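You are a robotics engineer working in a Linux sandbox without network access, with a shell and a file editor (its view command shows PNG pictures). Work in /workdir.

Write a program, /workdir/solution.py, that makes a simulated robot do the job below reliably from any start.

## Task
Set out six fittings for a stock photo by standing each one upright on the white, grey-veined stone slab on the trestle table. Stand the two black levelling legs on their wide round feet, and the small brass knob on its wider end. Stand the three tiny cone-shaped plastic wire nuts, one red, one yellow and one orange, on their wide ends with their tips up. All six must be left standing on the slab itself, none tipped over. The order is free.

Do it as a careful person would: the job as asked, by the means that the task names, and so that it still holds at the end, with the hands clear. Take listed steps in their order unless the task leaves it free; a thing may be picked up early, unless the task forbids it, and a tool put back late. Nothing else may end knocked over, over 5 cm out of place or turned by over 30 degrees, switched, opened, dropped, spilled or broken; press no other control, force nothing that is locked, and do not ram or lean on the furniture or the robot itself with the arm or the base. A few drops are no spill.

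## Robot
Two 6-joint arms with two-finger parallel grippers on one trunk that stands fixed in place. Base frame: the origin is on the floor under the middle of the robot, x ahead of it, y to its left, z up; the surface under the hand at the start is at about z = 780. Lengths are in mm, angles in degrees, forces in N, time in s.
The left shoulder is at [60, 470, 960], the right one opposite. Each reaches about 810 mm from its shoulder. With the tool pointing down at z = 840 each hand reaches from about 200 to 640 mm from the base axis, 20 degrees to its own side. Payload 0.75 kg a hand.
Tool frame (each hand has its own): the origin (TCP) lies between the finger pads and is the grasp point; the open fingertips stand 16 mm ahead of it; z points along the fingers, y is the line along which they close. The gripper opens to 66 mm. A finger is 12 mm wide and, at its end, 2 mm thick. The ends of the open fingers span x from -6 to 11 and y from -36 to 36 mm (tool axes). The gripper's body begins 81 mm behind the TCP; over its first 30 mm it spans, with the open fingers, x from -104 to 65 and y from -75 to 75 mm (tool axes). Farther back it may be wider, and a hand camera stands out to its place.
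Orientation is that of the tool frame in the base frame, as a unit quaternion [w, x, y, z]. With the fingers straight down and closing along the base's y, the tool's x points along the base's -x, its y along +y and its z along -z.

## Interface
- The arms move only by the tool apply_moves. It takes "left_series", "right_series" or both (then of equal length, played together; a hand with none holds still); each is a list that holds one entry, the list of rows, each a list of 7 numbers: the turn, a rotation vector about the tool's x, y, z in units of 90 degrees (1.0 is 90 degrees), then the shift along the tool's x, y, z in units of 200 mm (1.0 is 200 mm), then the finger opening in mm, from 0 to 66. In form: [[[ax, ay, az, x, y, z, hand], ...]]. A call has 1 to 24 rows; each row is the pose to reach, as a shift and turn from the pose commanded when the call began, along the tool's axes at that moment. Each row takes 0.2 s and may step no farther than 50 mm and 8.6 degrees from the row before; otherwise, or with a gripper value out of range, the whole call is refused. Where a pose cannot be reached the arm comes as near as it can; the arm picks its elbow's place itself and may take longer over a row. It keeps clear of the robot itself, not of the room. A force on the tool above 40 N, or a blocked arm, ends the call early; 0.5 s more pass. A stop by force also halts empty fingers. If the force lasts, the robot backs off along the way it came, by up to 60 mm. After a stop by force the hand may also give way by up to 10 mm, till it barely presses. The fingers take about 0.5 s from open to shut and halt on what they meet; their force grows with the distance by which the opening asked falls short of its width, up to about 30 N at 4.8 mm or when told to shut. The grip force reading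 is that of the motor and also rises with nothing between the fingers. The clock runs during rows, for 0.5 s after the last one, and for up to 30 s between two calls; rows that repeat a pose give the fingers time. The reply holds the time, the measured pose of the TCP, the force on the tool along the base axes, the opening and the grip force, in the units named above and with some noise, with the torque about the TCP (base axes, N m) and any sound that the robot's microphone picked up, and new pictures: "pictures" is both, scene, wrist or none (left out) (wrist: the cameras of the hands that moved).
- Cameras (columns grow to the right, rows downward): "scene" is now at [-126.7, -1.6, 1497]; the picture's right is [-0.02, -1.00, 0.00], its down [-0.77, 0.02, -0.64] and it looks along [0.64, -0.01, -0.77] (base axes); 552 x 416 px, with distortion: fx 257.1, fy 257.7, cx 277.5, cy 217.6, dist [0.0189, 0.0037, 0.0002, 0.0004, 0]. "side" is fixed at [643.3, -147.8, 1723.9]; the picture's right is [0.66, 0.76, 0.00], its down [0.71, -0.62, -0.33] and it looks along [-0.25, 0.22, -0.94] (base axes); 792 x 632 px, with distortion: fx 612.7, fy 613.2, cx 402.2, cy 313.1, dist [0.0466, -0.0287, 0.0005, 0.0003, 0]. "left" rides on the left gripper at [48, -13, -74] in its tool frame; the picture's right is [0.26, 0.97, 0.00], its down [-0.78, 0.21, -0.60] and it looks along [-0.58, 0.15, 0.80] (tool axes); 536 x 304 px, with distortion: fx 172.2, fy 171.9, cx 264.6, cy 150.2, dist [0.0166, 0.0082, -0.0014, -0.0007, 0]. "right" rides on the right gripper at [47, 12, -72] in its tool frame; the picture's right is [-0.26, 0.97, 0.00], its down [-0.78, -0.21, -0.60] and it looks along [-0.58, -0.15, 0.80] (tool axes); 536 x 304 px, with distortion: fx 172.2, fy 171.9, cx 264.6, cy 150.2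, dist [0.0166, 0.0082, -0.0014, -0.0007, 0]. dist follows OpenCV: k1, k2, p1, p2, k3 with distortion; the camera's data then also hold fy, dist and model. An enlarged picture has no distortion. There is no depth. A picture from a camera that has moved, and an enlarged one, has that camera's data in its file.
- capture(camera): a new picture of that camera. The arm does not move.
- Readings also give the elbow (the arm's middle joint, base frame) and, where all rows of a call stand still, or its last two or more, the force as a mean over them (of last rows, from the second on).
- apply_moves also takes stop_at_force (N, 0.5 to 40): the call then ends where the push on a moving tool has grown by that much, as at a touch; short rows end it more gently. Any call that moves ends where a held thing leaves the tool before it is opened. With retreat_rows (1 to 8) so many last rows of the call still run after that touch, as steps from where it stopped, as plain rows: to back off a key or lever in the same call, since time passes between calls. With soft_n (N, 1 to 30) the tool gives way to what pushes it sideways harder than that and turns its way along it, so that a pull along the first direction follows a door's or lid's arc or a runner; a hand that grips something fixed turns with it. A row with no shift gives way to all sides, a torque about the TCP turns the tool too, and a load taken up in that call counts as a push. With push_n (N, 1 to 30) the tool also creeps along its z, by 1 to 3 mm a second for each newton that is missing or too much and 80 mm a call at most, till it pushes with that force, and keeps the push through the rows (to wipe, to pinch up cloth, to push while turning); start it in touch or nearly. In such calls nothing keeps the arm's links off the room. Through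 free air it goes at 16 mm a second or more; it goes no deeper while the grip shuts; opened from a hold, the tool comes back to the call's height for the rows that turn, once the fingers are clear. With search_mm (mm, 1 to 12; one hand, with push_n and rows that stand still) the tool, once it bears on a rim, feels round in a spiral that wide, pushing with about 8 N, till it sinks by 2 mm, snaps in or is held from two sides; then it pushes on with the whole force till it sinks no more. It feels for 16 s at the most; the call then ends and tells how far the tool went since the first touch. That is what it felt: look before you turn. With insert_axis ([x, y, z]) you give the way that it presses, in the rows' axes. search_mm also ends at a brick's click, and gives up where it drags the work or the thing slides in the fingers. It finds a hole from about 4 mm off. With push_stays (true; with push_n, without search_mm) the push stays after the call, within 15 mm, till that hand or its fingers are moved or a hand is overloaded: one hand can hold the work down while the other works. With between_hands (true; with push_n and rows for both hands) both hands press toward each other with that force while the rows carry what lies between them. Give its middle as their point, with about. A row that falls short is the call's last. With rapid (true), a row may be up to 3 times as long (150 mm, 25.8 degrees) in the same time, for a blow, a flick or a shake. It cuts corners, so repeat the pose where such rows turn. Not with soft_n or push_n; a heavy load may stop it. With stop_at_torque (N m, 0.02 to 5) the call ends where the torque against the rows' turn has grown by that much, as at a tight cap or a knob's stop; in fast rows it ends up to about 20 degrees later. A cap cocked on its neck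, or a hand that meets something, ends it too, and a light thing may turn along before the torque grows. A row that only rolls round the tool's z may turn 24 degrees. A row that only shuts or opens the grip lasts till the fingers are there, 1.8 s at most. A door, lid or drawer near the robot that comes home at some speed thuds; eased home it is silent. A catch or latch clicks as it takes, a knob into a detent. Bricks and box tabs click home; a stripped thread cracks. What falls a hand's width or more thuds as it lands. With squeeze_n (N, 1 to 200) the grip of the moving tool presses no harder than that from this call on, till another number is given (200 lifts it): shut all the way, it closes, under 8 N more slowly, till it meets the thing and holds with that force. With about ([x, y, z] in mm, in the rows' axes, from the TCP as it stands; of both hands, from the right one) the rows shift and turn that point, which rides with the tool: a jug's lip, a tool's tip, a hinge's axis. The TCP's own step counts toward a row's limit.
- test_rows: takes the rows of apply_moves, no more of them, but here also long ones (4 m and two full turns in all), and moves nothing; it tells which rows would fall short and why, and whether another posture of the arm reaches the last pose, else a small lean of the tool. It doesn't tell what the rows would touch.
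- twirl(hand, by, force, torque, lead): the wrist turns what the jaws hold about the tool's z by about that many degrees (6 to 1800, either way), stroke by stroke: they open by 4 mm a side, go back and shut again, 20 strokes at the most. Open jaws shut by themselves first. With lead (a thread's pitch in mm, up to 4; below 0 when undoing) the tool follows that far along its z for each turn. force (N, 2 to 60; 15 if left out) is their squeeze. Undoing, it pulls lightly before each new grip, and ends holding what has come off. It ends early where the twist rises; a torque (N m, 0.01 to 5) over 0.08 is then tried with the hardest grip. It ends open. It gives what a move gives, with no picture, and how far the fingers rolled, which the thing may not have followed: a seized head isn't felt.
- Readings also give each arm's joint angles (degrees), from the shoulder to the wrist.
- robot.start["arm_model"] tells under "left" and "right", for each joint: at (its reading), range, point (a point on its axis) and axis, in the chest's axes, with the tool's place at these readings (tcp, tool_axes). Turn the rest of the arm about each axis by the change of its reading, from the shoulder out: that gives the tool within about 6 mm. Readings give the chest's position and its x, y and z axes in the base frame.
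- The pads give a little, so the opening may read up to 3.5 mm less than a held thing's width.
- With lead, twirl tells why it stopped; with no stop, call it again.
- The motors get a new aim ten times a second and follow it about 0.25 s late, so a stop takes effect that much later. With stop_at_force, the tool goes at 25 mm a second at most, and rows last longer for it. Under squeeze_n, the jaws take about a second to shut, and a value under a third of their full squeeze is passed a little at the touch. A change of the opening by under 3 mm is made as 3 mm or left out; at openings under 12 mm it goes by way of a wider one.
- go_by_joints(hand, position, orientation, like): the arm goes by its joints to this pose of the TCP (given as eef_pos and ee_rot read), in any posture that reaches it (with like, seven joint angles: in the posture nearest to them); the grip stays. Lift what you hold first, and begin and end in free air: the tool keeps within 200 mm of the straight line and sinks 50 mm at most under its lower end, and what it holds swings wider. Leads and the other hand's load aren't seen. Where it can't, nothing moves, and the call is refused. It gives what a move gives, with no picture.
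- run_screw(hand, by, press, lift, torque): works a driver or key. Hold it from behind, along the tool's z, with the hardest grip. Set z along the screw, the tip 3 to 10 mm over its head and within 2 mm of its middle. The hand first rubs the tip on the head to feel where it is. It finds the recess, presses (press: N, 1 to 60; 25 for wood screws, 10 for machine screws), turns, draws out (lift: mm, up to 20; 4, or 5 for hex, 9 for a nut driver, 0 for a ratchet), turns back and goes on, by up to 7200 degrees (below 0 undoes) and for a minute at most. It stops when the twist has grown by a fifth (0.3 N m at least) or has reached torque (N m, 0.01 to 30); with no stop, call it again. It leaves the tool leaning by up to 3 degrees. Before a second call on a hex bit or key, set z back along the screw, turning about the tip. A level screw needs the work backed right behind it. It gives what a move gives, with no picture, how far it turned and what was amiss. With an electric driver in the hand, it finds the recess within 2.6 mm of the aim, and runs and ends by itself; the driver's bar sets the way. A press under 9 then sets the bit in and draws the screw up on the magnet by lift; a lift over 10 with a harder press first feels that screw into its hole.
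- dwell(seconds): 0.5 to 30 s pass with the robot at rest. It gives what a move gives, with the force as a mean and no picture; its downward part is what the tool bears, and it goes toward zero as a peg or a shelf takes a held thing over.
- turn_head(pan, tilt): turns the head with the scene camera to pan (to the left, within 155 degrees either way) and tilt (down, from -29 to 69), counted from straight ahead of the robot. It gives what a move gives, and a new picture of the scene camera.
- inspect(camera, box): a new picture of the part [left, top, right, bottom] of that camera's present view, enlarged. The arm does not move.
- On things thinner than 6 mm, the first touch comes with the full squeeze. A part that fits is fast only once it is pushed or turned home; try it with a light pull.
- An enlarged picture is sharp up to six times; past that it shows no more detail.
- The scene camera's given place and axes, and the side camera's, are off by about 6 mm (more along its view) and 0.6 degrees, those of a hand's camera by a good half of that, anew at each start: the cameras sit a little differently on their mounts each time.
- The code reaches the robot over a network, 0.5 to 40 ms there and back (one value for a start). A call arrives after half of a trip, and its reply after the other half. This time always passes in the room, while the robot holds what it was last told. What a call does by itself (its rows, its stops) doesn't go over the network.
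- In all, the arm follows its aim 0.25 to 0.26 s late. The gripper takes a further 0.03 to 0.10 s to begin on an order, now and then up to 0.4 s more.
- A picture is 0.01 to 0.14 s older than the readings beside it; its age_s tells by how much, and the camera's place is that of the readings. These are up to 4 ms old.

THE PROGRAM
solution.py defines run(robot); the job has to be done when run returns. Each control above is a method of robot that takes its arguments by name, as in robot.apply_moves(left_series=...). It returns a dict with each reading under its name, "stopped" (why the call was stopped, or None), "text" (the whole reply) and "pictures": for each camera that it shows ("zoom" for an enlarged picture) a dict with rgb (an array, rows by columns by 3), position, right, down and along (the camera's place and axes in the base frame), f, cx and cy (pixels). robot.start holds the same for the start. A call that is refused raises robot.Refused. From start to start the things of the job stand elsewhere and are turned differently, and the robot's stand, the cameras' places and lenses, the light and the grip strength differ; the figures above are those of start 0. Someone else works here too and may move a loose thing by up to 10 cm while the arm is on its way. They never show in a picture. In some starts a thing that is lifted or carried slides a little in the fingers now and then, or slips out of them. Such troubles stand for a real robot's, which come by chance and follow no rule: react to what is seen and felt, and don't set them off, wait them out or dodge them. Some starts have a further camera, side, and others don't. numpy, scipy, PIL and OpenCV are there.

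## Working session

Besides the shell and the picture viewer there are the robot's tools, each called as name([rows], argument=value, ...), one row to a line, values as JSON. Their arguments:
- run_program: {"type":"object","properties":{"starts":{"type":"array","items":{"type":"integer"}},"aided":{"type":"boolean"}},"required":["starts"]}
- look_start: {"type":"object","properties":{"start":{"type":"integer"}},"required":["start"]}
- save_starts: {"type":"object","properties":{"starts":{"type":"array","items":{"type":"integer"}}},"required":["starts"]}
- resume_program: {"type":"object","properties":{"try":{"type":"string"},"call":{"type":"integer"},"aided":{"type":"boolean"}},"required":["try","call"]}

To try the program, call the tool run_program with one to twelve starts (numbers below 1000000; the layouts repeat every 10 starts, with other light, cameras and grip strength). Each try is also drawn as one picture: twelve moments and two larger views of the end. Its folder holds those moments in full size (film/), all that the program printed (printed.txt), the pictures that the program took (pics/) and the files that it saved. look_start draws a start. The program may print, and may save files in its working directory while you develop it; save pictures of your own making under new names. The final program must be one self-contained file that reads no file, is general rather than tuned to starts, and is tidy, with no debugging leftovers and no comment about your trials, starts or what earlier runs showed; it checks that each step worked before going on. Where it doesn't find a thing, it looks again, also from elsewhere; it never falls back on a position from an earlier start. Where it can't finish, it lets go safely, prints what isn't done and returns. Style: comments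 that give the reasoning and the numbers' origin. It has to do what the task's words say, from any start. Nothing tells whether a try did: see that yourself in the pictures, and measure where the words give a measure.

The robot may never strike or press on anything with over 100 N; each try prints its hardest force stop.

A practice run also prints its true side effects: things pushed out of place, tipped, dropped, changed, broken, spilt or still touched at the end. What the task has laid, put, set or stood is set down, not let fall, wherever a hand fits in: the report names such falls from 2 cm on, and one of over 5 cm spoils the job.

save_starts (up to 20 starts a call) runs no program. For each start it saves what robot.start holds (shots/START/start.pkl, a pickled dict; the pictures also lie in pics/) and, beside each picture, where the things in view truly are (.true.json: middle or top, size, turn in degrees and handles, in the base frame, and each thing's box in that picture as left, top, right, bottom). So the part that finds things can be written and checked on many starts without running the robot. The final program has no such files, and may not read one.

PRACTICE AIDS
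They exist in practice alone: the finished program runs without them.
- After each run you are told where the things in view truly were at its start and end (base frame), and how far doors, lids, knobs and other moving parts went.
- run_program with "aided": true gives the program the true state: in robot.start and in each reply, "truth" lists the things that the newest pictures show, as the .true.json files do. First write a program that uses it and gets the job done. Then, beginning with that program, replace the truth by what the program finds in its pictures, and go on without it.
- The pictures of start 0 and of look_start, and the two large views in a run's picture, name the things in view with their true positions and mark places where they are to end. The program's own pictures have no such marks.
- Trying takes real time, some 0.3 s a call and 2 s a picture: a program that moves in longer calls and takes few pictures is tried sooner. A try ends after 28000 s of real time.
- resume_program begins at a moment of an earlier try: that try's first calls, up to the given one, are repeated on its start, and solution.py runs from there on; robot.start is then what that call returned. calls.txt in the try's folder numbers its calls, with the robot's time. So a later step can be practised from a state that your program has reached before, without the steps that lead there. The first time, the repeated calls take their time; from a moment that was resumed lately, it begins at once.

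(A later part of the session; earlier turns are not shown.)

```bash
cd /workdir && cat src/c_find.py
```

```text
# ---------------------------------------------------------------- the things and how they look

# Points 15 mm apart on the part of the table that the arms can work on.
WORK_AREA = np.mgrid[250:850:15, -600:650:15, TABLE_Z:TABLE_Z + 1].reshape(3, -1).T
SLAB_HALF, SLAB_Z = np.array([180.0, 100.0]), TABLE_Z + 20    # its frame: top face's middle, x along it
SLAB = Solid([np.r_[box((-180, 180), (-100, 100), (-20, -2)), box((-178, 178), (-98, 98), (0,))]])


@dataclass(frozen=True, eq=False)
class Kind:
    """A fitting's shape, measured in hand camera pictures. Its frame: wide end's middle, z up."""
    solid: Solid
    height: float
    radius: float        # of the widest part
    lying: tuple         # its ways of lying: the axis's angle from upright, its middle's height, its roll
    balls: np.ndarray    # (x, y, z, radius) of balls that enclose it, for keeping clear
    grip_height: float   # the point on its axis that goes between the fingertips
    grip_width: float    # its width there
    squeeze: float
    least_score: float   # of a true sighting; look-alikes among the tools on the table stay below it


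# A cone pops out of a hard grip or one high on its taper, so a nut is held lightly and as low as the fingers fit.
NUT_BODY = turned_parts([(0, 7.6), (8.5, 7.1), (23.8, 3.8)])
NUT = Kind(
    Solid(NUT_BODY + [box((-10.8, 10.8), (-0.9, 0.9), (2.6, 13.5))]),
    height=24, radius=11, lying=((102, 6.3, 0), (99, 5.3, 90)), balls=np.array([(0, 0, 7, 11.5), (0, 0, 18, 7)]),
    grip_height=7.3, grip_width=14.5, squeeze=9, least_score=0.62)
KNOB = Kind(
    Solid(turned_parts([(0, 11.9), (2.5, 14.7), (7.2, 15.5), (15.1, 5.8), (23.4, 5.8), (27.3, 8.9)])),
    height=28, radius=15.5, lying=((113, 14, 0), (90, 15, 0)), balls=np.array([(0, 0, 6, 16), (0, 0, 22, 10.5)]),
    grip_height=22, grip_width=17.8, squeeze=15, least_score=0.58)
LEG = Kind(
    Solid(turned_parts([(0, 29.6), (8, 29.6), (12.1, 10.5), (37, 13.6), (89.4, 13.6)])),
    height=90, radius=30, lying=((101, 22, 0),),
    balls=np.array([(0, 0, z, 15.5) for z in (20, 40, 60, 78)]
                   + [(*(22 * turn(2, a)[:2, 0]), 4, 10) for a in range(0, 360, 40)]),
    grip_height=60, grip_width=27, squeeze=15, least_score=0.75)
# name: kind, how many, and the range of its tint (see Colours; red has about 1, orange 0.45, brass 0.1, yellow 0)
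WANTED = {
    "levelling leg": (LEG, 2, None),
    "brass knob": (KNOB, 1, (-9.0, 0.3)),
    "red wire nut": (NUT, 1, (0.75, 9.0)),
    "orange wire nut": (NUT, 1, (0.27, 0.68)),
    "yellow wire nut": (NUT, 1, (-9.0, 0.17)),
}


@dataclass(eq=False)
class Thing:
    name: str
    pose: np.ndarray
    score: float = 0.0
    close: bool = False    # seen by a hand camera, and not found to have changed since
    surveyed: np.ndarray = None    # its middle in the latest survey, if that showed it

    @property
    def kind(self):
        return WANTED[self.name][0]

    @property
    def tilt(self):
        return np.degrees(np.arccos(np.clip(self.pose[2, 2], -1, 1)))

    @property
    def upright(self):
        return self.tilt < 15

    @property
    def bottom(self):
        return carried(self.pose, self.kind.solid.points)[:, 2].min()

    @property
    def ground(self):
        return SLAB_Z if self.bottom > (TABLE_Z + SLAB_Z) / 2 - 2 else TABLE_Z

    @property
    def middle(self):
        return self.pose[:3, 3] + self.pose[:3, 2] * self.kind.height / 2

    @property
    def grip_point(self):
        return self.pose[:3, 3] + self.pose[:3, 2] * self.kind.grip_height

    def is_like(self, other):
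        return self.name == other.name and self.upright == other.upright

    def confirmed_by(self, other):
        """A hand camera's sighting, moved to the place of the head's if the two agree."""
        if not self.is_like(other):
            return replace(self, surveyed=None)
        return replace(self, pose=shifted(self.pose, other.middle - self.middle), surveyed=other.middle)


def inside_by(slab, points):
    """How far points lie inside the slab's edges, seen from above (below 0: outside)."""
    beyond = abs((points - slab[:3, 3]) @ slab[:3, :2]) - SLAB_HALF
    return -np.linalg.norm(np.maximum(beyond, 0), axis=-1) - np.minimum(beyond.max(-1), 0)


def ramp(values, low, high):
    return np.clip((values - low) / (high - low), 0, 1)


def grown(mask, pixels):
    size = 2 * int(np.ceil(pixels)) + 1
    return cv2.dilate(mask.astype(np.uint8), cv2.getStructuringElement(cv2.MORPH_ELLIPSE, (size, size))) > 0


def unclipped(rgb):
    """An overexposed camera cuts off the red of warm colours first. The wood's red is 1.27 times its green."""
    red, green, blue = np.moveaxis(rgb, -1, 0)
    lost = np.maximum(1.27 * green - red, 0) * ramp(red, 244, 252) * ramp(green / (blue + 1), 1.15, 1.3)
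    return np.stack([red + lost, green, blue], -1)


def wood_colour(view, points):
    """The table's colour in this camera, from points that mostly lie on its bare top."""
    pixels = unclipped(np.stack([view.sample(view.rgb[..., channel], points) for channel in range(3)], -1)) + 1
    redness, warmth = np.log(pixels[:, 0] / pixels[:, 1]), np.log(pixels[:, 0] / pixels[:, 2])
    woody = (pixels[:, 0] > 60) & (redness > 0.05) & (redness < 0.45) & (warmth > 0.35) & (warmth < 1.15)
    if woody.sum() < 30:
        raise Setback("the table does not show")
    return np.median(pixels[woody], axis=0)


class Colours:
    """Maps from 0 to 1 of what a view shows. All colours count from the wood's, so the light drops out.

    In warmth, log(red / blue), the stone lies about 0.5 below the wood. The small fittings lie 0.5 or
    more above it, in warmth or in redness, log(red / green). The legs have under a third of its brightness.
    """

    def __init__(self, view, wood):
        rgb = cv2.GaussianBlur(unclipped(view.rgb), (0, 0), 0.7)
        red, green, blue = np.moveaxis((rgb + 6) / (wood + 6), -1, 0).astype(np.float32)
        self.warmth, redness = np.log(red / blue), np.log(red / green)
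        self.glare = ramp(rgb[..., 0], 240, 252)
        self.dark = ramp(rgb.max(-1) / max(np.percentile(rgb[::3, ::3, 0], 80), 0.9 * wood[0]), 0.5, 0.34)
        self.stone = ramp(self.warmth, -0.12, -0.3) * (1 - self.dark)
        self.wood = ramp(abs(self.warmth), 0.25, 0.15) * (1 - self.dark)
        # The stone's pallor gets into what stands on it, by its light and by blur, so less counts there.
        # The ground's own warmth is its mean over a square of 40 mm, the things and the fingers left out.
        size = int(np.clip(40 * view.scale(view.on_level(view.size / 2, TABLE_Z)), 15, 400))
        bare = (ramp(np.maximum(self.warmth, redness), 0.2, 0.1) * (1 - self.dark) * ~view.hidden).astype(np.float32)
        total, weight = (cv2.blur(image, (size, size)) for image in (bare * np.clip(self.warmth, -0.6, 0), bare))
        pallor = -0.6 * total / (weight + 0.01)
        self.vivid = ramp(np.maximum(self.warmth, redness) + pallor, 0.2, 0.4)
        self.tint = redness / np.maximum(self.warmth + pallor, 0.2)
        # For edges, sums of the channels serve best: blur does not shift their steepest point.
        self.vivid_edges = rgb[..., 0] * wood[2] / wood[0] - rgb[..., 2]

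    def of(self, name):
        """Where the picture has this thing's colour."""
        if WANTED[name][0] is LEG:
            return self.dark
        low, high = WANTED[name][2]
        return self.vivid * ramp(self.tint, low - 0.1, low) * ramp(self.tint, high + 0.1, high)


# ---------------------------------------------------------------- finding the slab and the fittings

def search_slab(view, colours):
    """The slab's rough pose: the best stone rectangle in a map seen from above.

    The floor may be as grey as the stone, so there has to be wood all round it. What stands on the
    slab or beside it counts half as stone and half as wood.
    """
    cell, count, middle = 5, 280, np.array([600.0, 0, SLAB_Z])
    grid = np.moveaxis(np.mgrid[:count, :count, :1], 0, -1)[:, :, 0] * cell - np.array([1, 1, 0]) * cell * count / 2
    top, inner, outer = (tuple(int(n) | 1 for n in 2 * (SLAB_HALF[::-1] + rim) / cell) for rim in (0, 10, 40))
    covered = 0.5 * np.maximum(colours.dark, colours.vivid)
    stone, wood = np.maximum(colours.stone, covered), np.maximum(colours.wood, covered)
    best = (0, None)
    for heading in range(0, 180, 3):
        points = middle + grid @ turn(2, heading).T
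        within, around = (cv2.boxFilter(view.sample(wood, points), -1, size, normalize=False) for size in (inner, outer))
        score = cv2.boxFilter(view.sample(stone, points), -1, top) * (around - within) / (np.prod(outer) - np.prod(inner))
        peak = np.unravel_index(score.argmax(), score.shape)
        if score[peak] > best[0]:
            best = (score[peak], pose_of(points[peak], turn(2, heading)))
    return best[1]


def fit_slab(view, colours, guess, spread):
    """The slab's pose from its edges against the wood, and the share of them that showed."""
    covered = grown(np.maximum(colours.dark, colours.vivid) > 0.5, 3)
    view = View(view.rgb, view.pose, view.focal, view.centre, view.hidden | covered)
    return fit_outline(view, ramp(colours.warmth, 0.05, -0.35), SLAB, guess, guess[:3, 3], spread, [32, 24, 16, 10, 6, 4, 3])


# What is unsure, as in fit_outline, about the pose of a thing on level ground and of one propped on the slab's edge.
RESTING_SPREAD, PROPPED_SPREAD = [8, 8, 5, 1, 1, 20], [8, 8, 5, 15, 15, 20]


def resting_poses(kind, lying):
    """Ways in which a thing may rest on the ground at the origin, its middle right over that."""
    if not lying:
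        return [pose_of(rotation=turn(2, wings)) for wings in (range(0, 180, 20) if kind is NUT else [0])]
    return [pose_of(height * UP, turn(2, heading) @ turn(1, tilt) @ turn(2, roll)) @ pose_of(-kind.height / 2 * UP)
            for tilt, height, roll in kind.lying for heading in range(0, 360, 20)]


def template(view, kind, pose):
    """Weights that sum to 1 over a thing's shape and to -2 over a rim from 1 to 4 mm round it."""
    shape = kind.solid.mask(view, pose)
    scale = view.scale(pose[:3, 3])
    rim = grown(shape, 4 * scale) & ~grown(shape, 0.7 * scale) & ~view.hidden
    inside = shape & ~view.hidden
    return (inside / max(inside.sum(), 0.4 * shape.sum(), 1) - 2 * rim / max(rim.sum(), 1)).astype(np.float32)


def refine(view, wood, thing, spread):
    """The thing fitted to its outline, scored by how well its colour fills that and ends there."""
    kind, scale = thing.kind, view.scale(thing.middle)
    view, _ = view.part(view.project(thing.middle), scale * (kind.height * 0.75 + 14))
    colours = Colours(view, wood)
    reaches = [max(2.0, scale * reach) for reach in (3, 2, 1.2, 0.8)]
    image = -view.rgb[..., 0] if kind is LEG else colours.vivid_edges
    pose, _ = fit_outline(view, image, kind.solid, thing.pose, thing.grip_point, spread, reaches)
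    weights, patch = template(view, kind, pose), colours.of(thing.name)
    if kind is not LEG:
        patch = np.maximum(patch, 0.4 * colours.glare * (weights > 0))    # a highlight speaks neither for it nor against it
    return replace(thing, pose=pose, score=float((weights * patch).sum()))


def with_wings(view, wood, thing):
    """An upright nut turned to where its wings' edges show; wings that point at the camera leave no mark on the outline."""
    if thing.kind is not NUT or not thing.upright:
        return thing
    scale, body = view.scale(thing.middle), Solid(NUT_BODY).mask(view, thing.pose)
    image = np.log(cv2.GaussianBlur(view.rgb, (0, 0), max(0.8, 0.2 * scale)) + 12)
    steepness = np.linalg.norm(np.gradient(image, axis=(0, 1)), axis=(0, 3))
    # Edges count by how they stand out from the body's grain, and the body's own outline does not count.
    edges = np.minimum(steepness / (np.median(steepness[body]) + 1e-6), 3) - 1
    edges[view.hidden | grown(body, 0.5 * scale) & grown(~body, 0.5 * scale)] = 0
    near = np.r_[box((10.6,), (-0.9, 0.9), np.arange(3.5, 13.5)), box(np.arange(6.5, 10.6), (-0.9, 0.9), (13.5,))]
    toward = heading_of((view.pose - thing.pose)[:3, 3] @ thing.pose[:3, :3])
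    poses = thing.pose @ pose_of(rotation=turn(2, toward + np.arange(-90, 90, 3)))
    scores = view.sample(edges, carried(poses, near)) + view.sample(edges * ~body, carried(poses, near * [-1, 1, 1]))
    return refine(view, wood, replace(thing, pose=poses[scores.sum(1).argmax()]), [4, 4, 3, 1, 1, 10])


def match(view, patch, name, pixel, ground, lying):
    """Slide the thing's shapes over the colour map round a pixel, and give the best match."""
    kind, best = WANTED[name][0], Thing(name, np.eye(4), -1.0)
    middle = view.on_level(pixel, ground + (kind.lying[0][1] if lying else kind.height / 2))
    half = view.scale(middle) * (kind.height * 0.75 + 8)
    small, window = view.part(pixel, half)
    wide, wide_window = view.part(pixel, 1.8 * half)
    for resting in resting_poses(kind, lying):
        pose = shifted(resting, np.r_[middle[:2], ground])
        scores = cv2.matchTemplate(patch[wide_window], template(small, kind, pose), cv2.TM_CCORR)
        _, score, _, corner = cv2.minMaxLoc(scores)
        if score > best.score:
            moved = view.on_level(pixel + corner + small.centre - wide.centre, middle[2])
            best = Thing(name, shifted(pose, moved - middle), score)
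    return best


def candidates(view, wood, colours, name, slab, near, radius):
    """Everything in the view that could be this thing, resting within radius of the point near."""
    kind, patch, found = WANTED[name][0], colours.of(name).astype(np.float32), []
    # The fattest spots of the colour map are tried in turn; each is then rubbed out.
    fatness = cv2.distanceTransform((cv2.GaussianBlur(patch, (0, 0), 1) > 0.5).astype(np.uint8), cv2.DIST_L2, 3)
    rows, columns = np.nonzero((fatness >= cv2.dilate(fatness, np.ones((5, 5)))) & (fatness > 1.5))
    pixels = np.c_[columns, rows][np.argsort(-fatness[rows, columns])].astype(float)
    tried = []
    for pixel in pixels:
        spot = view.on_level(pixel, TABLE_Z + 12)
        fat = fatness[int(pixel[1]), int(pixel[0])] / view.scale(spot)
        if (np.linalg.norm((spot - near)[:2]) > radius or not 0.25 < fat / kind.radius < 1.6
                or any(np.linalg.norm(spot - other) < 0.9 * kind.radius for other in tried)):
            continue
        tried.append(spot)
        for lying in (False, True):
            thing = match(view, patch, name, pixel, SLAB_Z, lying)
            if inside_by(slab, thing.middle) < 0:
                thing = match(view, patch, name, pixel, TABLE_Z, lying)
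            if thing.score < 0.2:
                continue
            thing = refine(view, wood, thing, RESTING_SPREAD)
            found.append(thing)
            if thing.score < 0.85 and abs(inside_by(slab, thing.middle)) < 0.7 * kind.height:
                for _ in range(4):
                    thing = refine(view, wood, thing, PROPPED_SPREAD)
                found.append(replace(thing, score=thing.score - 0.08))    # the freer fit has to be clearly better
    return found


def sight(view, wood, slab, near, radius, expected=None):
    """The things that a view shows. Where two would take the same place, the better fit counts."""
    def rank(thing):
        # Seen from above at a slant, a thing lying with its top pointing away has nearly the outline
        # of an upright one; so the less likely of the two has to fit clearly better.
        return -thing.score - 0.06 * (thing.is_like(expected) if expected else thing.upright)

    colours, things = Colours(view, wood), []
    for thing in sorted((thing for name in WANTED for thing in candidates(view, wood, colours, name, slab, near, radius)), key=rank):
        # Something of a like colour right behind a thing lowers its score, so less is asked of an expected one.
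        if (thing.score > thing.kind.least_score - (0.2 if expected and thing.name == expected.name else 0)
                and sum(other.name == thing.name for other in things) < WANTED[thing.name][1]
                and all(np.linalg.norm(view.project(other.middle) - view.project(thing.middle))
                        > view.scale(thing.middle) * min(other.kind.radius, thing.kind.radius) for other in things)):
            things.append(thing)
    return things
```

```bash
cd /workdir && cat src/d_arm.py
```

```text
# ---------------------------------------------------------------- the arms

# Links as robot.start["arm_model"] gives them: the upper arm (its elbow is set off by 11.2 degrees),
# the forearm up to the wrist's middle, and the hand from there to the TCP.
UPPER_ARM, ELBOW_OFFSET, FOREARM, HAND = 305.85, 11.227, 300.0, 199.7
# The joints' ranges, less room for the commands that lead them. The wrist is kept from straightening,
# where small moves of the tool take large ones of the joints, and so is the elbow, where besides the
# joints' friction reads as a force on the tool large enough to stop the arm.
JOINT_LOW = np.array([-100, -80, 35, -120, 10, -165])
JOINT_HIGH = np.array([130, 66, 165, 120, 115, 165])
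PARKED = np.array([-10.0, -15, 100, 0, 70, 0])    # raised, and out of the head camera's view of the table
# The readings are off by up to 15 mm and 7 degrees. A fixed offset in each joint (degrees) and a shift of
# the whole arm against the survey (mm) account for that to within 1 mm; these are their usual sizes.
OFFSET_SPREAD = np.array([1, 0.5, 0.7, 3, 2.5, 3, 8, 8, 3])
OPEN = 66.0
PINCH = np.array([3.3, 0, 13])    # the middle of the fingertips' faces, which meet a thing first


def fingers(opening, length=40):
    """The ends of the two fingers in the tool's frame: wedges, as measured in the hand cameras."""
    tip = np.array([(8.35, 0.06, 16), (8.35, 1.65, 16), (-1.32, -0.15, 15.4), (-1.32, 1.44, 15.4)])
    flare = np.array([(0.19, 0.11, -1), (0.19, 0.47, -1), (-0.38, 0.11, -1), (-0.38, 0.47, -1)])
    wedge = np.r_[tip, tip + length * flare] + [0, opening / 2, 0]
    return Solid([wedge, wedge * [1, -1, 1]])


def lead(joints):
    """How far a command has to lead each joint (degrees): to bear gravity, and to overcome friction.

    Fitted to commanded and measured angles over the workspace; it is the same for both arms.
    """
    upper, fore, hand = np.sin(np.radians(np.cumsum(joints[[1, 2, 4]]) + [ELBOW_OFFSET, 0, 0]))
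    gravity = [-0.03, -1.365 * upper - 0.396 * fore - 0.451 * hand, -0.673 * fore + 0.642 * hand, 0, -0.45 * hand, 0.1]
    return np.array(gravity), np.array([0.15, 0.585 + 0.908 * upper, 0.42, 0.22, 0.38, 0.25])


class Arm:
    """One arm with its hand camera. Poses are true ones, in the survey's frame, unless called readings."""

    def __init__(self, robot, side):
        self.robot, self.side = robot, side
        self.sign = -1 if side == "left" else 1
        self.shoulder = np.array([60.0, -470 * self.sign, 960])
        self.camera = Camera(robot, side)
        self.reply, self.opening = robot.start, OPEN
        self.command = self.reading    # what the next rows count from
        self.camera_in_tool = np.linalg.inv(self.reading) @ camera_pose(robot.start["pictures"][side])
        self.offsets, self.sightings = np.zeros(9), []
        self.finger_fit, self.wood = 0.0, None
        self.aligned, self.failures = False, 0

    @property
    def reading(self):
        w, x, y, z = self.reply[self.side + "_ee_rot"]
        return pose_of(self.reply[self.side + "_eef_pos"], Rotation.from_quat([x, y, z, w]).as_matrix())

    @property
    def pose(self):
        return self.pose_at(self.joints, self.offsets)

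    @property
    def joints(self):
        return self.joints_for(self.reading)

    @property
    def width(self):
        return self.reply[self.side + "_gripper_width"]

    @property
    def holding(self):
        """The fingers are told to shut, and something keeps them apart."""
        return self.opening == 0 and self.width > 3

    def reading_at(self, joints):
        waist, upper, elbow, roll, pitch, twist = np.moveaxis(joints, -1, 0)
        waist = turn(2, self.sign * waist)
        upper, fore = waist @ turn(1, upper + ELBOW_OFFSET), waist @ turn(1, upper + elbow)
        axes = fore @ turn(2, self.sign * roll) @ turn(1, pitch) @ turn(2, self.sign * twist)
        return pose_of(self.shoulder + UPPER_ARM * upper[..., 2] + FOREARM * fore[..., 2] + HAND * axes[..., 2], axes)

    def joints_for(self, reading):
        """Joint angles with the elbow up; beyond its reach the arm is stretched toward the reading."""
        axes = reading[..., :3, :3]
        wrist = reading[..., :3, 3] - HAND * axes[..., 2] - self.shoulder
        span = np.linalg.norm(wrist, axis=-1)

        def angle(cosine):
            return np.degrees(np.arccos(np.clip(cosine, -1, 1)))

        waist, slope = heading_of(wrist), angle(wrist[..., 2] / span)
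        upper = slope - angle((span ** 2 + UPPER_ARM ** 2 - FOREARM ** 2) / (2 * UPPER_ARM * span)) - ELBOW_OFFSET
        fore = slope + angle((span ** 2 + FOREARM ** 2 - UPPER_ARM ** 2) / (2 * FOREARM * span))
        rest = turn(1, -fore) @ turn(2, -waist) @ axes
        return np.stack([self.sign * waist, upper, fore - upper, self.sign * heading_of(rest[..., :, 2]),
                         angle(rest[..., 2, 2]), self.sign * heading_of(rest[..., 2, :] * [-1, 1, 1])], -1)

    def pose_at(self, joints, offsets):
        return shifted(self.reading_at(joints + offsets[:6]), offsets[6:])

    def joints_at(self, pose):
        return self.joints_for(shifted(pose, -self.offsets[6:])) - self.offsets[:6]

    def slack(self, pose):
        """Degrees left to the nearest joint bound; below 0 the pose is out of reach."""
        joints = self.joints_at(pose)
        return np.minimum(joints - JOINT_LOW, JOINT_HIGH - joints).min(-1)

    def order(self, control, command, **arguments):
        """Call a control of the robot that ends at this commanded pose. Tells why it did not get there, if so."""
        try:
            self.reply, self.command = control(**arguments), command
        except self.robot.Refused as refusal:
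            raise Setback(f"the {self.side} arm refuses a move: {refusal}") from refusal
        trouble = self.reply["stopped"] or ("out of reach" in self.reply["text"] and f"the {self.side} arm falls short")
        if trouble:    # the robot has dropped the command; this is the nearest guess at what it holds now
            self.command = self.reading_at(self.joints + lead(self.joints)[0])
        return trouble

    def swing(self, joints):
        """A move by the joints, for long ways high over the table."""
        gravity, friction = lead(joints)
        joints = joints + gravity + friction * np.clip(joints - self.joints, -1, 1)
        command = self.reading_at(joints)
        orientation = np.roll(Rotation.from_matrix(command[:3, :3]).as_quat(), 1)
        trouble = self.order(self.robot.go_by_joints, command, hand=self.side, position=command[:3, 3].tolist(),
                             orientation=orientation.tolist(), like=np.insert(joints, 2, 0).tolist())
        if trouble:
            raise Setback(trouble)

    def send(self, commands, **options):
        steps = np.linalg.inv(self.command) @ commands
        spins = Rotation.from_matrix(steps[:, :3, :3]).as_rotvec() / (np.pi / 2)
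        rows = np.c_[spins, steps[:, :3, 3] / 200, np.full(len(steps), self.opening)]
        trouble = self.order(self.robot.apply_moves, commands[-1], **{self.side + "_series": [rows.tolist()]}, **options)
        if trouble:
            self.swing(self.joints)    # rows count from the command, and only this call sets that outright
            raise Setback(trouble)

    def play(self, path):
        """Command these joint angles one after the other, a row for each (more if a row is too long)."""
        commands = [self.command]
        for joints in path:
            commands.extend(between(commands[-1], self.reading_at(joints), 48, 8.3))
        for first in range(1, len(commands), 24):
            self.send(np.array(commands[first:first + 24]))

    def glide(self, *goals, step=12):
        """Follow straight lines through the goals, step mm a row, to within a millimetre or two.

        Each joint's command leads it by its friction; the last row takes that lead away again, so
        that the arm rests without creeping.
        """
        poses = [self.pose]
        for goal in goals:
            poses.extend(between(poses[-1], goal, step, 4))
        path = self.joints_at(np.array(poses))
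        low, high = np.minimum(JOINT_LOW - 8, path[0] - 1), np.maximum(JOINT_HIGH + 3, path[0] + 1)
        if (path < low).any() or (path > high).any():
            raise Setback(f"the {self.side} arm cannot follow that way")
        commands = []
        for before, joints in zip(path, path[1:]):
            gravity, friction = lead(joints)
            commands.append(joints + gravity + friction * np.clip((joints - before) / 0.05, -1, 1))
        self.play(commands + [commands[-1], path[-1] + gravity])

    def touch_down(self, most):
        """Sink till something bears the hand up, most mm at the most, and tell whether that happened.

        The force readings drown a light touch in friction, but the joints are soft (0.46 N a mm): the
        shoulder alone is lowered, and when the tool has fallen 5 mm behind it presses with about 2 N.
        """
        joints, start = self.joints, self.pose[2, 3]
        gravity, friction = lead(joints)
        lever = np.linalg.norm((self.pose[:3, 3] - self.shoulder)[:2])
        behind = 0.0
        for asked in np.arange(2, most + 8, 2):
            self.play([joints + gravity + np.eye(6)[1] * (friction[1] + np.degrees(asked / lever))])
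            behind = asked - (start - self.pose[2, 3])
            if behind > 5:
                break
        self.play([self.joints + gravity])
        return behind > 5

    def set_fingers(self, opening, rows=2, **options):
        self.opening = float(opening)
        self.send(np.array([self.command] * rows), **options)

    def look(self, point, width):
        """A hand camera picture of a point, about width mm high at its distance."""
        local = carried(np.linalg.inv(self.pose @ self.camera_in_tool @ self.camera.mount), point[None])[0]
        view = self.camera.zoom(local, self.camera.size[1] * local[2] / (self.camera.focal * width))
        view.pose = self.pose @ np.linalg.inv(self.reading) @ view.pose
        # Beyond 70 mm the fingers are out of the picture; 1 mm is added round them for blur.
        view.hidden = grown(fingers(self.width, 70).mask(view, self.pose), view.scale(self.pose[:3, 3]))
        return view

    def find_camera(self):
        """The camera sits up to 12 mm off its given place; the fingertips in its picture tell where."""
        view = self.look(carried(self.pose, 3 * UP[None])[0], 56)
        view.hidden[:] = False
        seen, share = fit_outline(view, -view.rgb[..., 0], fingers(self.width), self.pose, self.pose[:3, 3],
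                                  [6, 6, 6, 0.01, 0.01, 0.01], [40, 30, 20, 12, 8, 5, 4])
        if share > self.finger_fit:
            self.finger_fit = share
            self.camera.mount = self.camera.mount @ pose_of((self.pose - seen)[:3, 3] @ view.pose[:3, :3])

    def learn(self, seen, surveyed, noise):
        """Fit the offsets anew, now that the hand camera has seen points whose places the survey gives."""
        for point, place in zip(carried(np.linalg.inv(self.pose), seen), surveyed):
            # A picture gives a point's direction to 0.3 degrees, but its distance only to 4 per cent.
            ray = point - self.camera_in_tool[:3, 3]
            across, along = 1 / (noise + np.linalg.norm(ray) * np.array([0.005, 0.04]))
            weight = across * np.eye(3) + (along - across) * np.outer(ray, ray) / (ray @ ray)
            self.sightings.append((self.joints, point, place, weight))
        joints, points, places, weights = (np.array(column) for column in zip(*self.sightings))

        def misses(offsets):
            expected = carried(np.linalg.inv(self.pose_at(joints, offsets)), places[:, None])[:, 0]
            return np.r_[(weights @ (expected - points)[..., None]).ravel(), offsets / OFFSET_SPREAD]

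        self.offsets = least_squares(misses, self.offsets, loss="soft_l1", f_scale=2).x

    def face(self, point, distance, aside):
        """Take the open hand 210 mm above a point and this far short of it, aside degrees off the straight way."""
        toward = turn(2, heading_of(point - self.shoulder) + aside)[:, 0]
        pose = pose_of(point + 210 * UP - distance * toward, pointing(heading_of(toward), 33))
        while self.joints_at(pose)[2] < 55:    # too far for the elbow
            pose = shifted(pose, -10 * turn(2, heading_of(pose[:3, 3] - self.shoulder))[:, 0])
        self.swing(np.clip(self.joints_at(pose), JOINT_LOW, JOINT_HIGH))
        if self.opening != OPEN:
            self.set_fingers(OPEN, rows=3)

    def align(self, slab, aside):
        """Forget how the readings are off, and learn it anew from a look at the slab."""
        self.offsets, self.sightings = np.zeros(9), []
        self.face(slab[:3, 3], 260, aside)    # from there all of it shows beyond the fingertips
        self.find_camera()
        view = self.look(slab[:3, 3], 2000)
        self.wood = wood_colour(view, WORK_AREA[abs(inside_by(slab, WORK_AREA) + 70) < 40])
        seen, share = fit_slab(view, Colours(view, self.wood), slab, [20, 20, 20, 4, 4, 4])
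        astray = np.linalg.norm((slab @ np.linalg.inv(seen) @ self.pose - self.pose)[:3, 3])
        if min(share, self.finger_fit) < 0.7 or astray > 60:
            raise Setback(f"the {self.side} hand camera does not find the slab and its own fingers")
        # A side of the slab that lies in shadow looks like wood, which puts the corners some mm off.
        corners = box(*np.outer(SLAB_HALF, [-1, 1]), (0,))
        self.learn(carried(seen, corners), carried(slab, corners), 3)
        self.aligned, self.failures = True, 0
```

```bash
cd /workdir && cat src/e_plan.py
```

```text
# ---------------------------------------------------------------- planning

CARRY_Z = SLAB_Z + 17    # a carried thing's underside: just clear of the slab, so that it cannot fall far
HIGH_Z = 945             # the TCP's height for long moves: the hand clears a leg that stands on the slab
LEANS = (8, 16, 24, 31, 38, 45)    # the farther the hand leans outward, the farther it reaches
# Beyond these leans the hand's bracket (backward) or its camera (forward) would come down to the ground.
LEAN_BACK, LEAN_FORWARD = -42, 52


def hand_balls(arm, opening):
    """(x, y, z, radius) of balls that enclose the hand, in the tool's frame; the fingertips come first."""
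    finger = [(3, 2, 10, 7), (1, 6, -3, 11), (0, 11, -20, 15), (0, 17, -42, 19), (0, 18, -66, 22)]
    return np.array(
        [(x, side * (y + opening / 2), z, radius) for x, y, z, radius in finger for side in (1, -1)]
        + [(50, 13 * arm.sign, -78, 16), (47, 13 * arm.sign, -100, 19)]      # the camera on its stalk
        + [(0, y, -99, 28) for y in (-55, -28, 0, 28, 55)]                   # the fingers' rail
        + [(-48, 0, -108, 28), (-82, 0, -106, 28)]                           # the bracket opposite the camera
        + [(0, 0, z, 46) for z in (-135, -175, -215)], float)


def placed_balls(pose, balls):
    return np.c_[carried(pose, balls[:, :3]), balls[:, 3]]


def backed(pose, distance):
    """The tool drawn back along its fingers."""
    return shifted(pose, -pose[..., :3, 2] * np.asarray(distance)[..., None])


def hovering(pose):
    return backed(pose, (HIGH_Z - pose[..., 2, 3]) / -pose[..., 2, 2])


def way_in(poses):
    """Poses along the straight way between each pose and the height for long moves (a new last axis)."""
    poses = poses[..., None, :, :]
    return shifted(poses, (hovering(poses) - poses)[..., :3, 3] * np.array([0, 0.12, 0.25, 0.45, 0.7, 1])[:, None])


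def opening_for(kind):
    return kind.grip_width + 24


def grasp_pose(thing, axes):
    """The tool's pose, with these axes, that has the thing between the fingertips; end to end, by its middle."""
    endwise = abs(axes[..., :, 1] @ thing.pose[:3, 2]) > 0.7
    return pose_of(np.where(endwise[..., None], thing.middle, thing.grip_point) - axes @ PINCH, axes)


def depth_in(corners, points):
    """How far points lie inside a polygon, seen from above."""
    return np.array([cv2.pointPolygonTest(corners, (x, y), True) for x, y in points[:, :2]])


def resting_on(spots, axes, kind, hold):
    """Tool poses with these axes at which the thing, held as hold, has just come down on the spots."""
    lowest = (axes[..., 2, :] @ carried(hold, kind.solid.points).T).min(-1)
    middle = axes @ carried(hold, kind.height / 2 * UP[None])[0]
    return pose_of(spots - middle * [1, 1, 0] - lowest[..., None] * UP, axes)


@dataclass
class Scene:
    slab: np.ndarray
    things: list
    clutter: np.ndarray    # balls round whatever else lies on the table
    bare: np.ndarray       # spots on the table with nothing near them
    table: np.ndarray      # the corners of an area that surely has the table under it
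    eye: np.ndarray        # where the head camera is
    failed: tuple = ()     # grasps that have come to nothing

    def is_done(self, thing):
        """It stands with all of its wide end on the slab's top."""
        return thing.upright and inside_by(self.slab, thing.pose[:3, 3]) > thing.kind.radius + 2

    def todo(self):
        return [thing for thing in self.things if not self.is_done(thing)]

    def missing(self):
        return [name for name, (_, count, _) in WANTED.items() if sum(thing.name == name for thing in self.things) < count]

    def in_line(self, thing, other):
        """The head camera shows both at one place."""
        ray = thing.middle - self.eye
        return np.linalg.norm(np.cross(other.middle - thing.middle, ray)) < 10 * np.linalg.norm(ray)

    def without(self, thing):
        return replace(self, things=[other for other in self.things if other is not thing])

    def joined(self, things):
        """The scene with those of these things added that it still lacks and has room for."""
        scene = self
        for thing in things:
            if thing.name in scene.missing() and not any(scene.in_line(thing, other) for other in scene.things):
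                scene = replace(scene, things=scene.things + [thing])
        return scene

    def after(self, move):
        return replace(self, things=self.without(move.thing).things + [move.result])

    def obstacles(self, thing):
        return np.concatenate([placed_balls(other.pose, other.kind.balls) for other in self.things if other is not thing]
                              + [self.clutter, [(0, 0, 0, 0)]])

    def room(self, poses, balls, thing, low=0, on_slab=False):
        """The least gap between the balls, carried at each pose, and everything but the thing.

        The first low balls may come down to the surface on which the thing rests. Heights are known
        better than places, so 7 mm less is enough over the table and the slab.
        """
        centres, radii = carried(poses, balls[:, :3]), balls[:, 3]
        flat, obstacles = centres.reshape(-1, 3), self.obstacles(thing)
        near = ((obstacles[:, :3] > flat.min(0) - 110) & (obstacles[:, :3] < flat.max(0) + 110)).all(1)
        gaps = (cdist(flat, obstacles[near, :3]) - obstacles[near, 3]).min(1, initial=999).reshape(centres.shape[:-1])
        to_slab = np.hypot(np.minimum(inside_by(self.slab, centres), 0), np.maximum(centres[..., 2] - SLAB_Z, 0)) + 7
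        to_table = centres[..., 2] - TABLE_Z + 7
        to_table[..., :low] = 999
        if on_slab:
            to_slab[..., :low] = 999
        return (np.minimum(gaps, np.minimum(to_slab, to_table)) - radii).min(-1)

    def spacing(self, spots, thing):
        """The gap between the thing, put on each spot, and the others as the head camera sees them."""
        def shadow(kind, places):
            away = (places - self.eye) * [1, 1, 0] * kind.height / (self.eye[2] - SLAB_Z - kind.height)
            return places[..., None, :2] + away[..., None, :2] * np.linspace(0, 1, 5)[:, None]

        def radii(kind):
            return np.r_[kind.radius, np.full(4, min(kind.radius, 14))]

        gaps = np.full(len(spots), 999.0)
        for other in self.things:
            if other is not thing:
                apart = np.linalg.norm(shadow(thing.kind, spots)[:, :, None] - shadow(other.kind, other.middle), axis=-1)
                gaps = np.minimum(gaps, (apart - radii(thing.kind)[:, None] - radii(other.kind)).min((1, 2)))
        return gaps

    def slab_spots(self, kind):
        """Spots about 15 mm apart on which the thing stays at least 11 mm inside the slab's edges."""
        along, across = (np.linspace(-half, half, int(half / 7.5) + 1) for half in SLAB_HALF - kind.radius - 11)
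        return carried(self.slab, box(along, across, (0,)))


@dataclass
class Move:
    thing: Thing
    arm: Arm
    grasp: np.ndarray    # the tool's pose as it takes the thing,
    way: list            # those through which it carries it,
    place: np.ndarray    # and that at which it lets go
    spot: np.ndarray
    cost: float

    @property
    def result(self):
        return Thing(self.thing.name, self.place @ np.linalg.inv(self.grasp) @ self.thing.pose)


def strain(arm, poses):
    """A cost for postures near the arm's bounds, above all a stretched elbow; infinite out of reach."""
    joints = arm.joints_at(poses)
    slack = np.minimum(joints - JOINT_LOW, JOINT_HIGH - joints).min(-1)
    cost = 2.5 * ramp(joints[..., 2], 55, 35) + ramp(slack, 12, 0) + (joints[..., 3] / 70) ** 2
    return np.where(slack >= 0, cost, np.inf)


def grasps(scene, arm, thing, headings, lean, margin):
    """The tool poses with these headings and lean at which the arm can take the thing, with their costs, best first."""
    poses = grasp_pose(thing, pointing(headings, lean))
    costs = strain(arm, way_in(poses)).max(-1)
    if thing.kind is NUT and thing.upright:
        # The wings had best lie square to the closing line: taken at a slant, a nut twists and may jump out.
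        slant = abs(wrapped(headings - heading_of(thing.pose[:3, 0]), 180))
        costs += np.interp(slant, [8, 22, 35, 72, 85], [0, 1.5, 6, 6, 3]) * (1 if thing.close else 0.3)
    if not thing.upright:
        costs += abs(wrapped(headings - heading_of(thing.pose[:3, 2]), 90)) / 15
    for failed in scene.failed:
        if np.linalg.norm(failed[:3, 3] - thing.grip_point) < 30:
            costs += 2 * ramp(np.linalg.norm(poses[:, :3, :3] - failed[:3, :3], axis=(1, 2)), 0.7, 0)
    poses, costs = poses[np.isfinite(costs)], costs[np.isfinite(costs)]
    if len(poses):
        room = scene.room(way_in(poses), hand_balls(arm, opening_for(thing.kind)), thing, 4, thing.ground == SLAB_Z).min(-1)
        poses, costs = poses[room > margin], (costs + 2 * ramp(room, 25, 5))[room > margin]
    return [(costs[k], poses[k]) for k in np.argsort(costs)]


def handlings(arm, thing, stand):
    """Ways to handle a thing: (headings and lean for taking it, lean for putting it down, cost).

    To stand a fallen thing up, the hand takes it across its axis and then leans over by as much as it
    is tilted. It may be let go 20 degrees short of upright, since none of them tips before 30 degrees.
    If it is only to be moved to a better place, a small one may also be taken by its ends.
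    """
    if thing.upright:
        headings = heading_of(thing.middle - arm.shoulder) + np.arange(-90, 91, 10)
        return [(headings, lean, lean, 1.5 * (lean / 45) ** 2) for lean in LEANS]
    along = heading_of(thing.pose[None, :3, 2])
    if not stand:
        return [(along + side + np.arange(-24, 25, 8), lean, lean, 0) for lean in LEANS
                for side in range(0, 360, 180 if thing.kind is LEG else 90)]
    ways = []
    for lean in (LEAN_BACK, -36, -28, -16, -8, *LEANS, LEAN_FORWARD):
        for side, tilt in ((0, thing.tilt), (180, -thing.tilt)):
            put = np.clip(lean + tilt, LEAN_BACK, LEAN_FORWARD)
            if abs(lean + tilt - put) <= 20:
                ways.append((along + side, lean, put, abs(lean + tilt - put) / 8))
    return ways


def carrying_way(scene, arm, thing, grasp, place, spot, margin):
    """Poses that lift the thing, carry it clear of everything and end over its place; or None."""
    hold = np.linalg.inv(grasp) @ thing.pose
    balls = np.r_[placed_balls(hold, thing.kind.balls), hand_balls(arm, thing.kind.grip_width)]
    low = len(thing.kind.balls) + 4
    end = shifted(place, (CARRY_Z - spot[2]) * UP)
    # It is carried level, so a lying thing is lifted to where it has room to swing upright.
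    start = shifted(grasp, max(CARRY_Z - thing.ground, (end - grasp)[2, 3]) * UP)
    span = (end - start)[:3, 3]
    aside = np.cross(UP, span) / (np.linalg.norm(span) + 1e-6)
    halves = between(start, end, np.linalg.norm(span) / 3.99 + 1e-6, 999)
    detours = [[shifted(halves[k], aside * offset)] for offset in (40, -40, 80, -80, 130, -130) for k in (1, 0, 2)]
    for detour in [[]] + detours:
        if detour and depth_in(scene.table, (detour[0] @ hold)[None, :3, 3]) < -20:
            continue
        way = [start] + detour + [end]
        poses = np.concatenate([between(a, b, 12, 6) for a, b in zip([grasp] + way, way + [place])])
        if arm.slack(poses).min() > -1 and scene.room(poses, balls, thing, low, True).min() > margin:
            return way
    return None


def best_move(scene, arms, thing, spots, margin, liking=0.0, stand=True, veers=(0, -20, 20, -45, 45)):
    """The cheapest way to put the thing on one of the spots, or None.

    liking, a further cost for each spot, only steers the choice. veers are the directions tried for
    the fingers at the spot, counted from straight away from the shoulder.
    """
    kind, gaps = thing.kind, scene.spacing(spots, thing)
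    spot_costs = (1.5 * ramp(gaps, 45, 15) + 2 * ramp(abs(inside_by(scene.slab, spots)) - kind.radius, 30, 10)
                  + np.linalg.norm(spots - thing.middle, axis=1) / 400 + np.where(gaps > margin, 0, np.inf))
    liking, options = np.broadcast_to(liking, len(spots)), []
    for arm in arms:
        for headings, lean, put, cost in handlings(arm, thing, stand):
            picks = grasps(scene, arm, thing, headings, lean, margin)
            if not picks:
                continue
            hold = np.linalg.inv(picks[0][1]) @ thing.pose
            headings = heading_of(spots - arm.shoulder) + np.array(veers)[:, None] + (180 if put < 0 else 0)
            places = resting_on(spots, pointing(headings, put), kind, hold)
            costs = cost + picks[0][0] + strain(arm, places) + spot_costs
            options += [(costs[h, s] + liking[s], costs[h, s], arm, picks, places[h, s], spots[s])
                        for h, s in zip(*np.nonzero(np.isfinite(costs)))]
    options.sort(key=lambda option: option[0])
    tries = 0
    for _, cost, arm, picks, place, spot in options[:1500]:
        balls = hand_balls(arm, opening_for(kind))
        if scene.room(way_in(place), balls, thing, 4, spot[2] == SLAB_Z).min() < margin or arm.slack(way_in(place)).min() < 0:
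            continue
        pick_cost, grasp = picks[tries // 2 % len(picks)]
        way = carrying_way(scene, arm, thing, grasp, place, spot, margin)
        if way is not None:
            return Move(thing, arm, grasp, way, place, spot, cost + pick_cost - picks[0][0] + 0.5 * (len(way) - 2))
        tries += 1
        if tries > 12:
            break
    return None


def staging_move(scene, arms, helpers, thing, random, margin):
    """A move to a bare spot on the table, from where one of the helpers can stand the thing on the slab."""
    if not any(grasps(scene, arm, thing, *way[:2], margin)
               for arm in arms for stand in (False, True) for way in handlings(arm, thing, stand)):
        return None
    found = []
    for spot in random.permutation(scene.bare)[:150]:
        move = best_move(scene, arms, thing, spot[None], margin, stand=random.random() < 0.3, veers=[random.uniform(-100, 100)])
        if move is not None:
            later = scene.after(move)
            last = best_move(later, helpers, later.things[-1], scene.slab_spots(thing.kind), margin + 2)
            if last is not None:
                found.append((move.cost + last.cost, move))
        if len(found) == 6:
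            break
    return min(found, key=lambda pair: pair[0], default=(0, None))[1]


def trial_plan(scene, arms, wishes, margin):
    """Move the things one by one in the wished order, each near its wished spot; put off what is blocked."""
    moves, wishes = [], list(wishes)
    while True:
        for wish in wishes:
            thing, aim, pull = wish
            spots = scene.slab_spots(thing.kind)
            move = best_move(scene, arms, thing, spots, margin, pull * np.linalg.norm(spots - aim, axis=1))
            if move is not None:
                moves.append(move)
                scene = scene.after(move)
                wishes = [other for other in wishes if other is not wish]
                break
        else:
            return moves


def plan(scene, arms, earlier, random, margin):
    """The best of several trial plans. What is placed first must not bar the way for the rest."""
    todo = scene.todo()
    # The first trial follows the earlier plan, as far as that is still good for the things as they are now.
    kept = [(thing, move.spot, 0.05) for move in earlier for thing in todo
            if thing.name == move.thing.name and np.linalg.norm(thing.middle - move.thing.middle) < 20]
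    plans = []
    for trial in range(20):
        wishes = kept if trial == 0 else []
        # Legs are in the way of everything else, so they mostly go first.
        rest = sorted((thing for thing in todo if all(thing is not wish[0] for wish in wishes)),
                      key=lambda thing: random.random() - 0.6 * (thing.kind is LEG))
        wishes = wishes + [(thing, random.choice(scene.slab_spots(thing.kind)), random.uniform(0, 0.015)) for thing in rest]
        plans.append(trial_plan(scene, arms, wishes, margin))
        if sum(len(moves) == len(todo) for moves in plans) >= (4 if len(kept) == len(todo) else 12):
            break
    return min(plans, key=lambda moves: sum(move.cost - 100 for move in moves))
```

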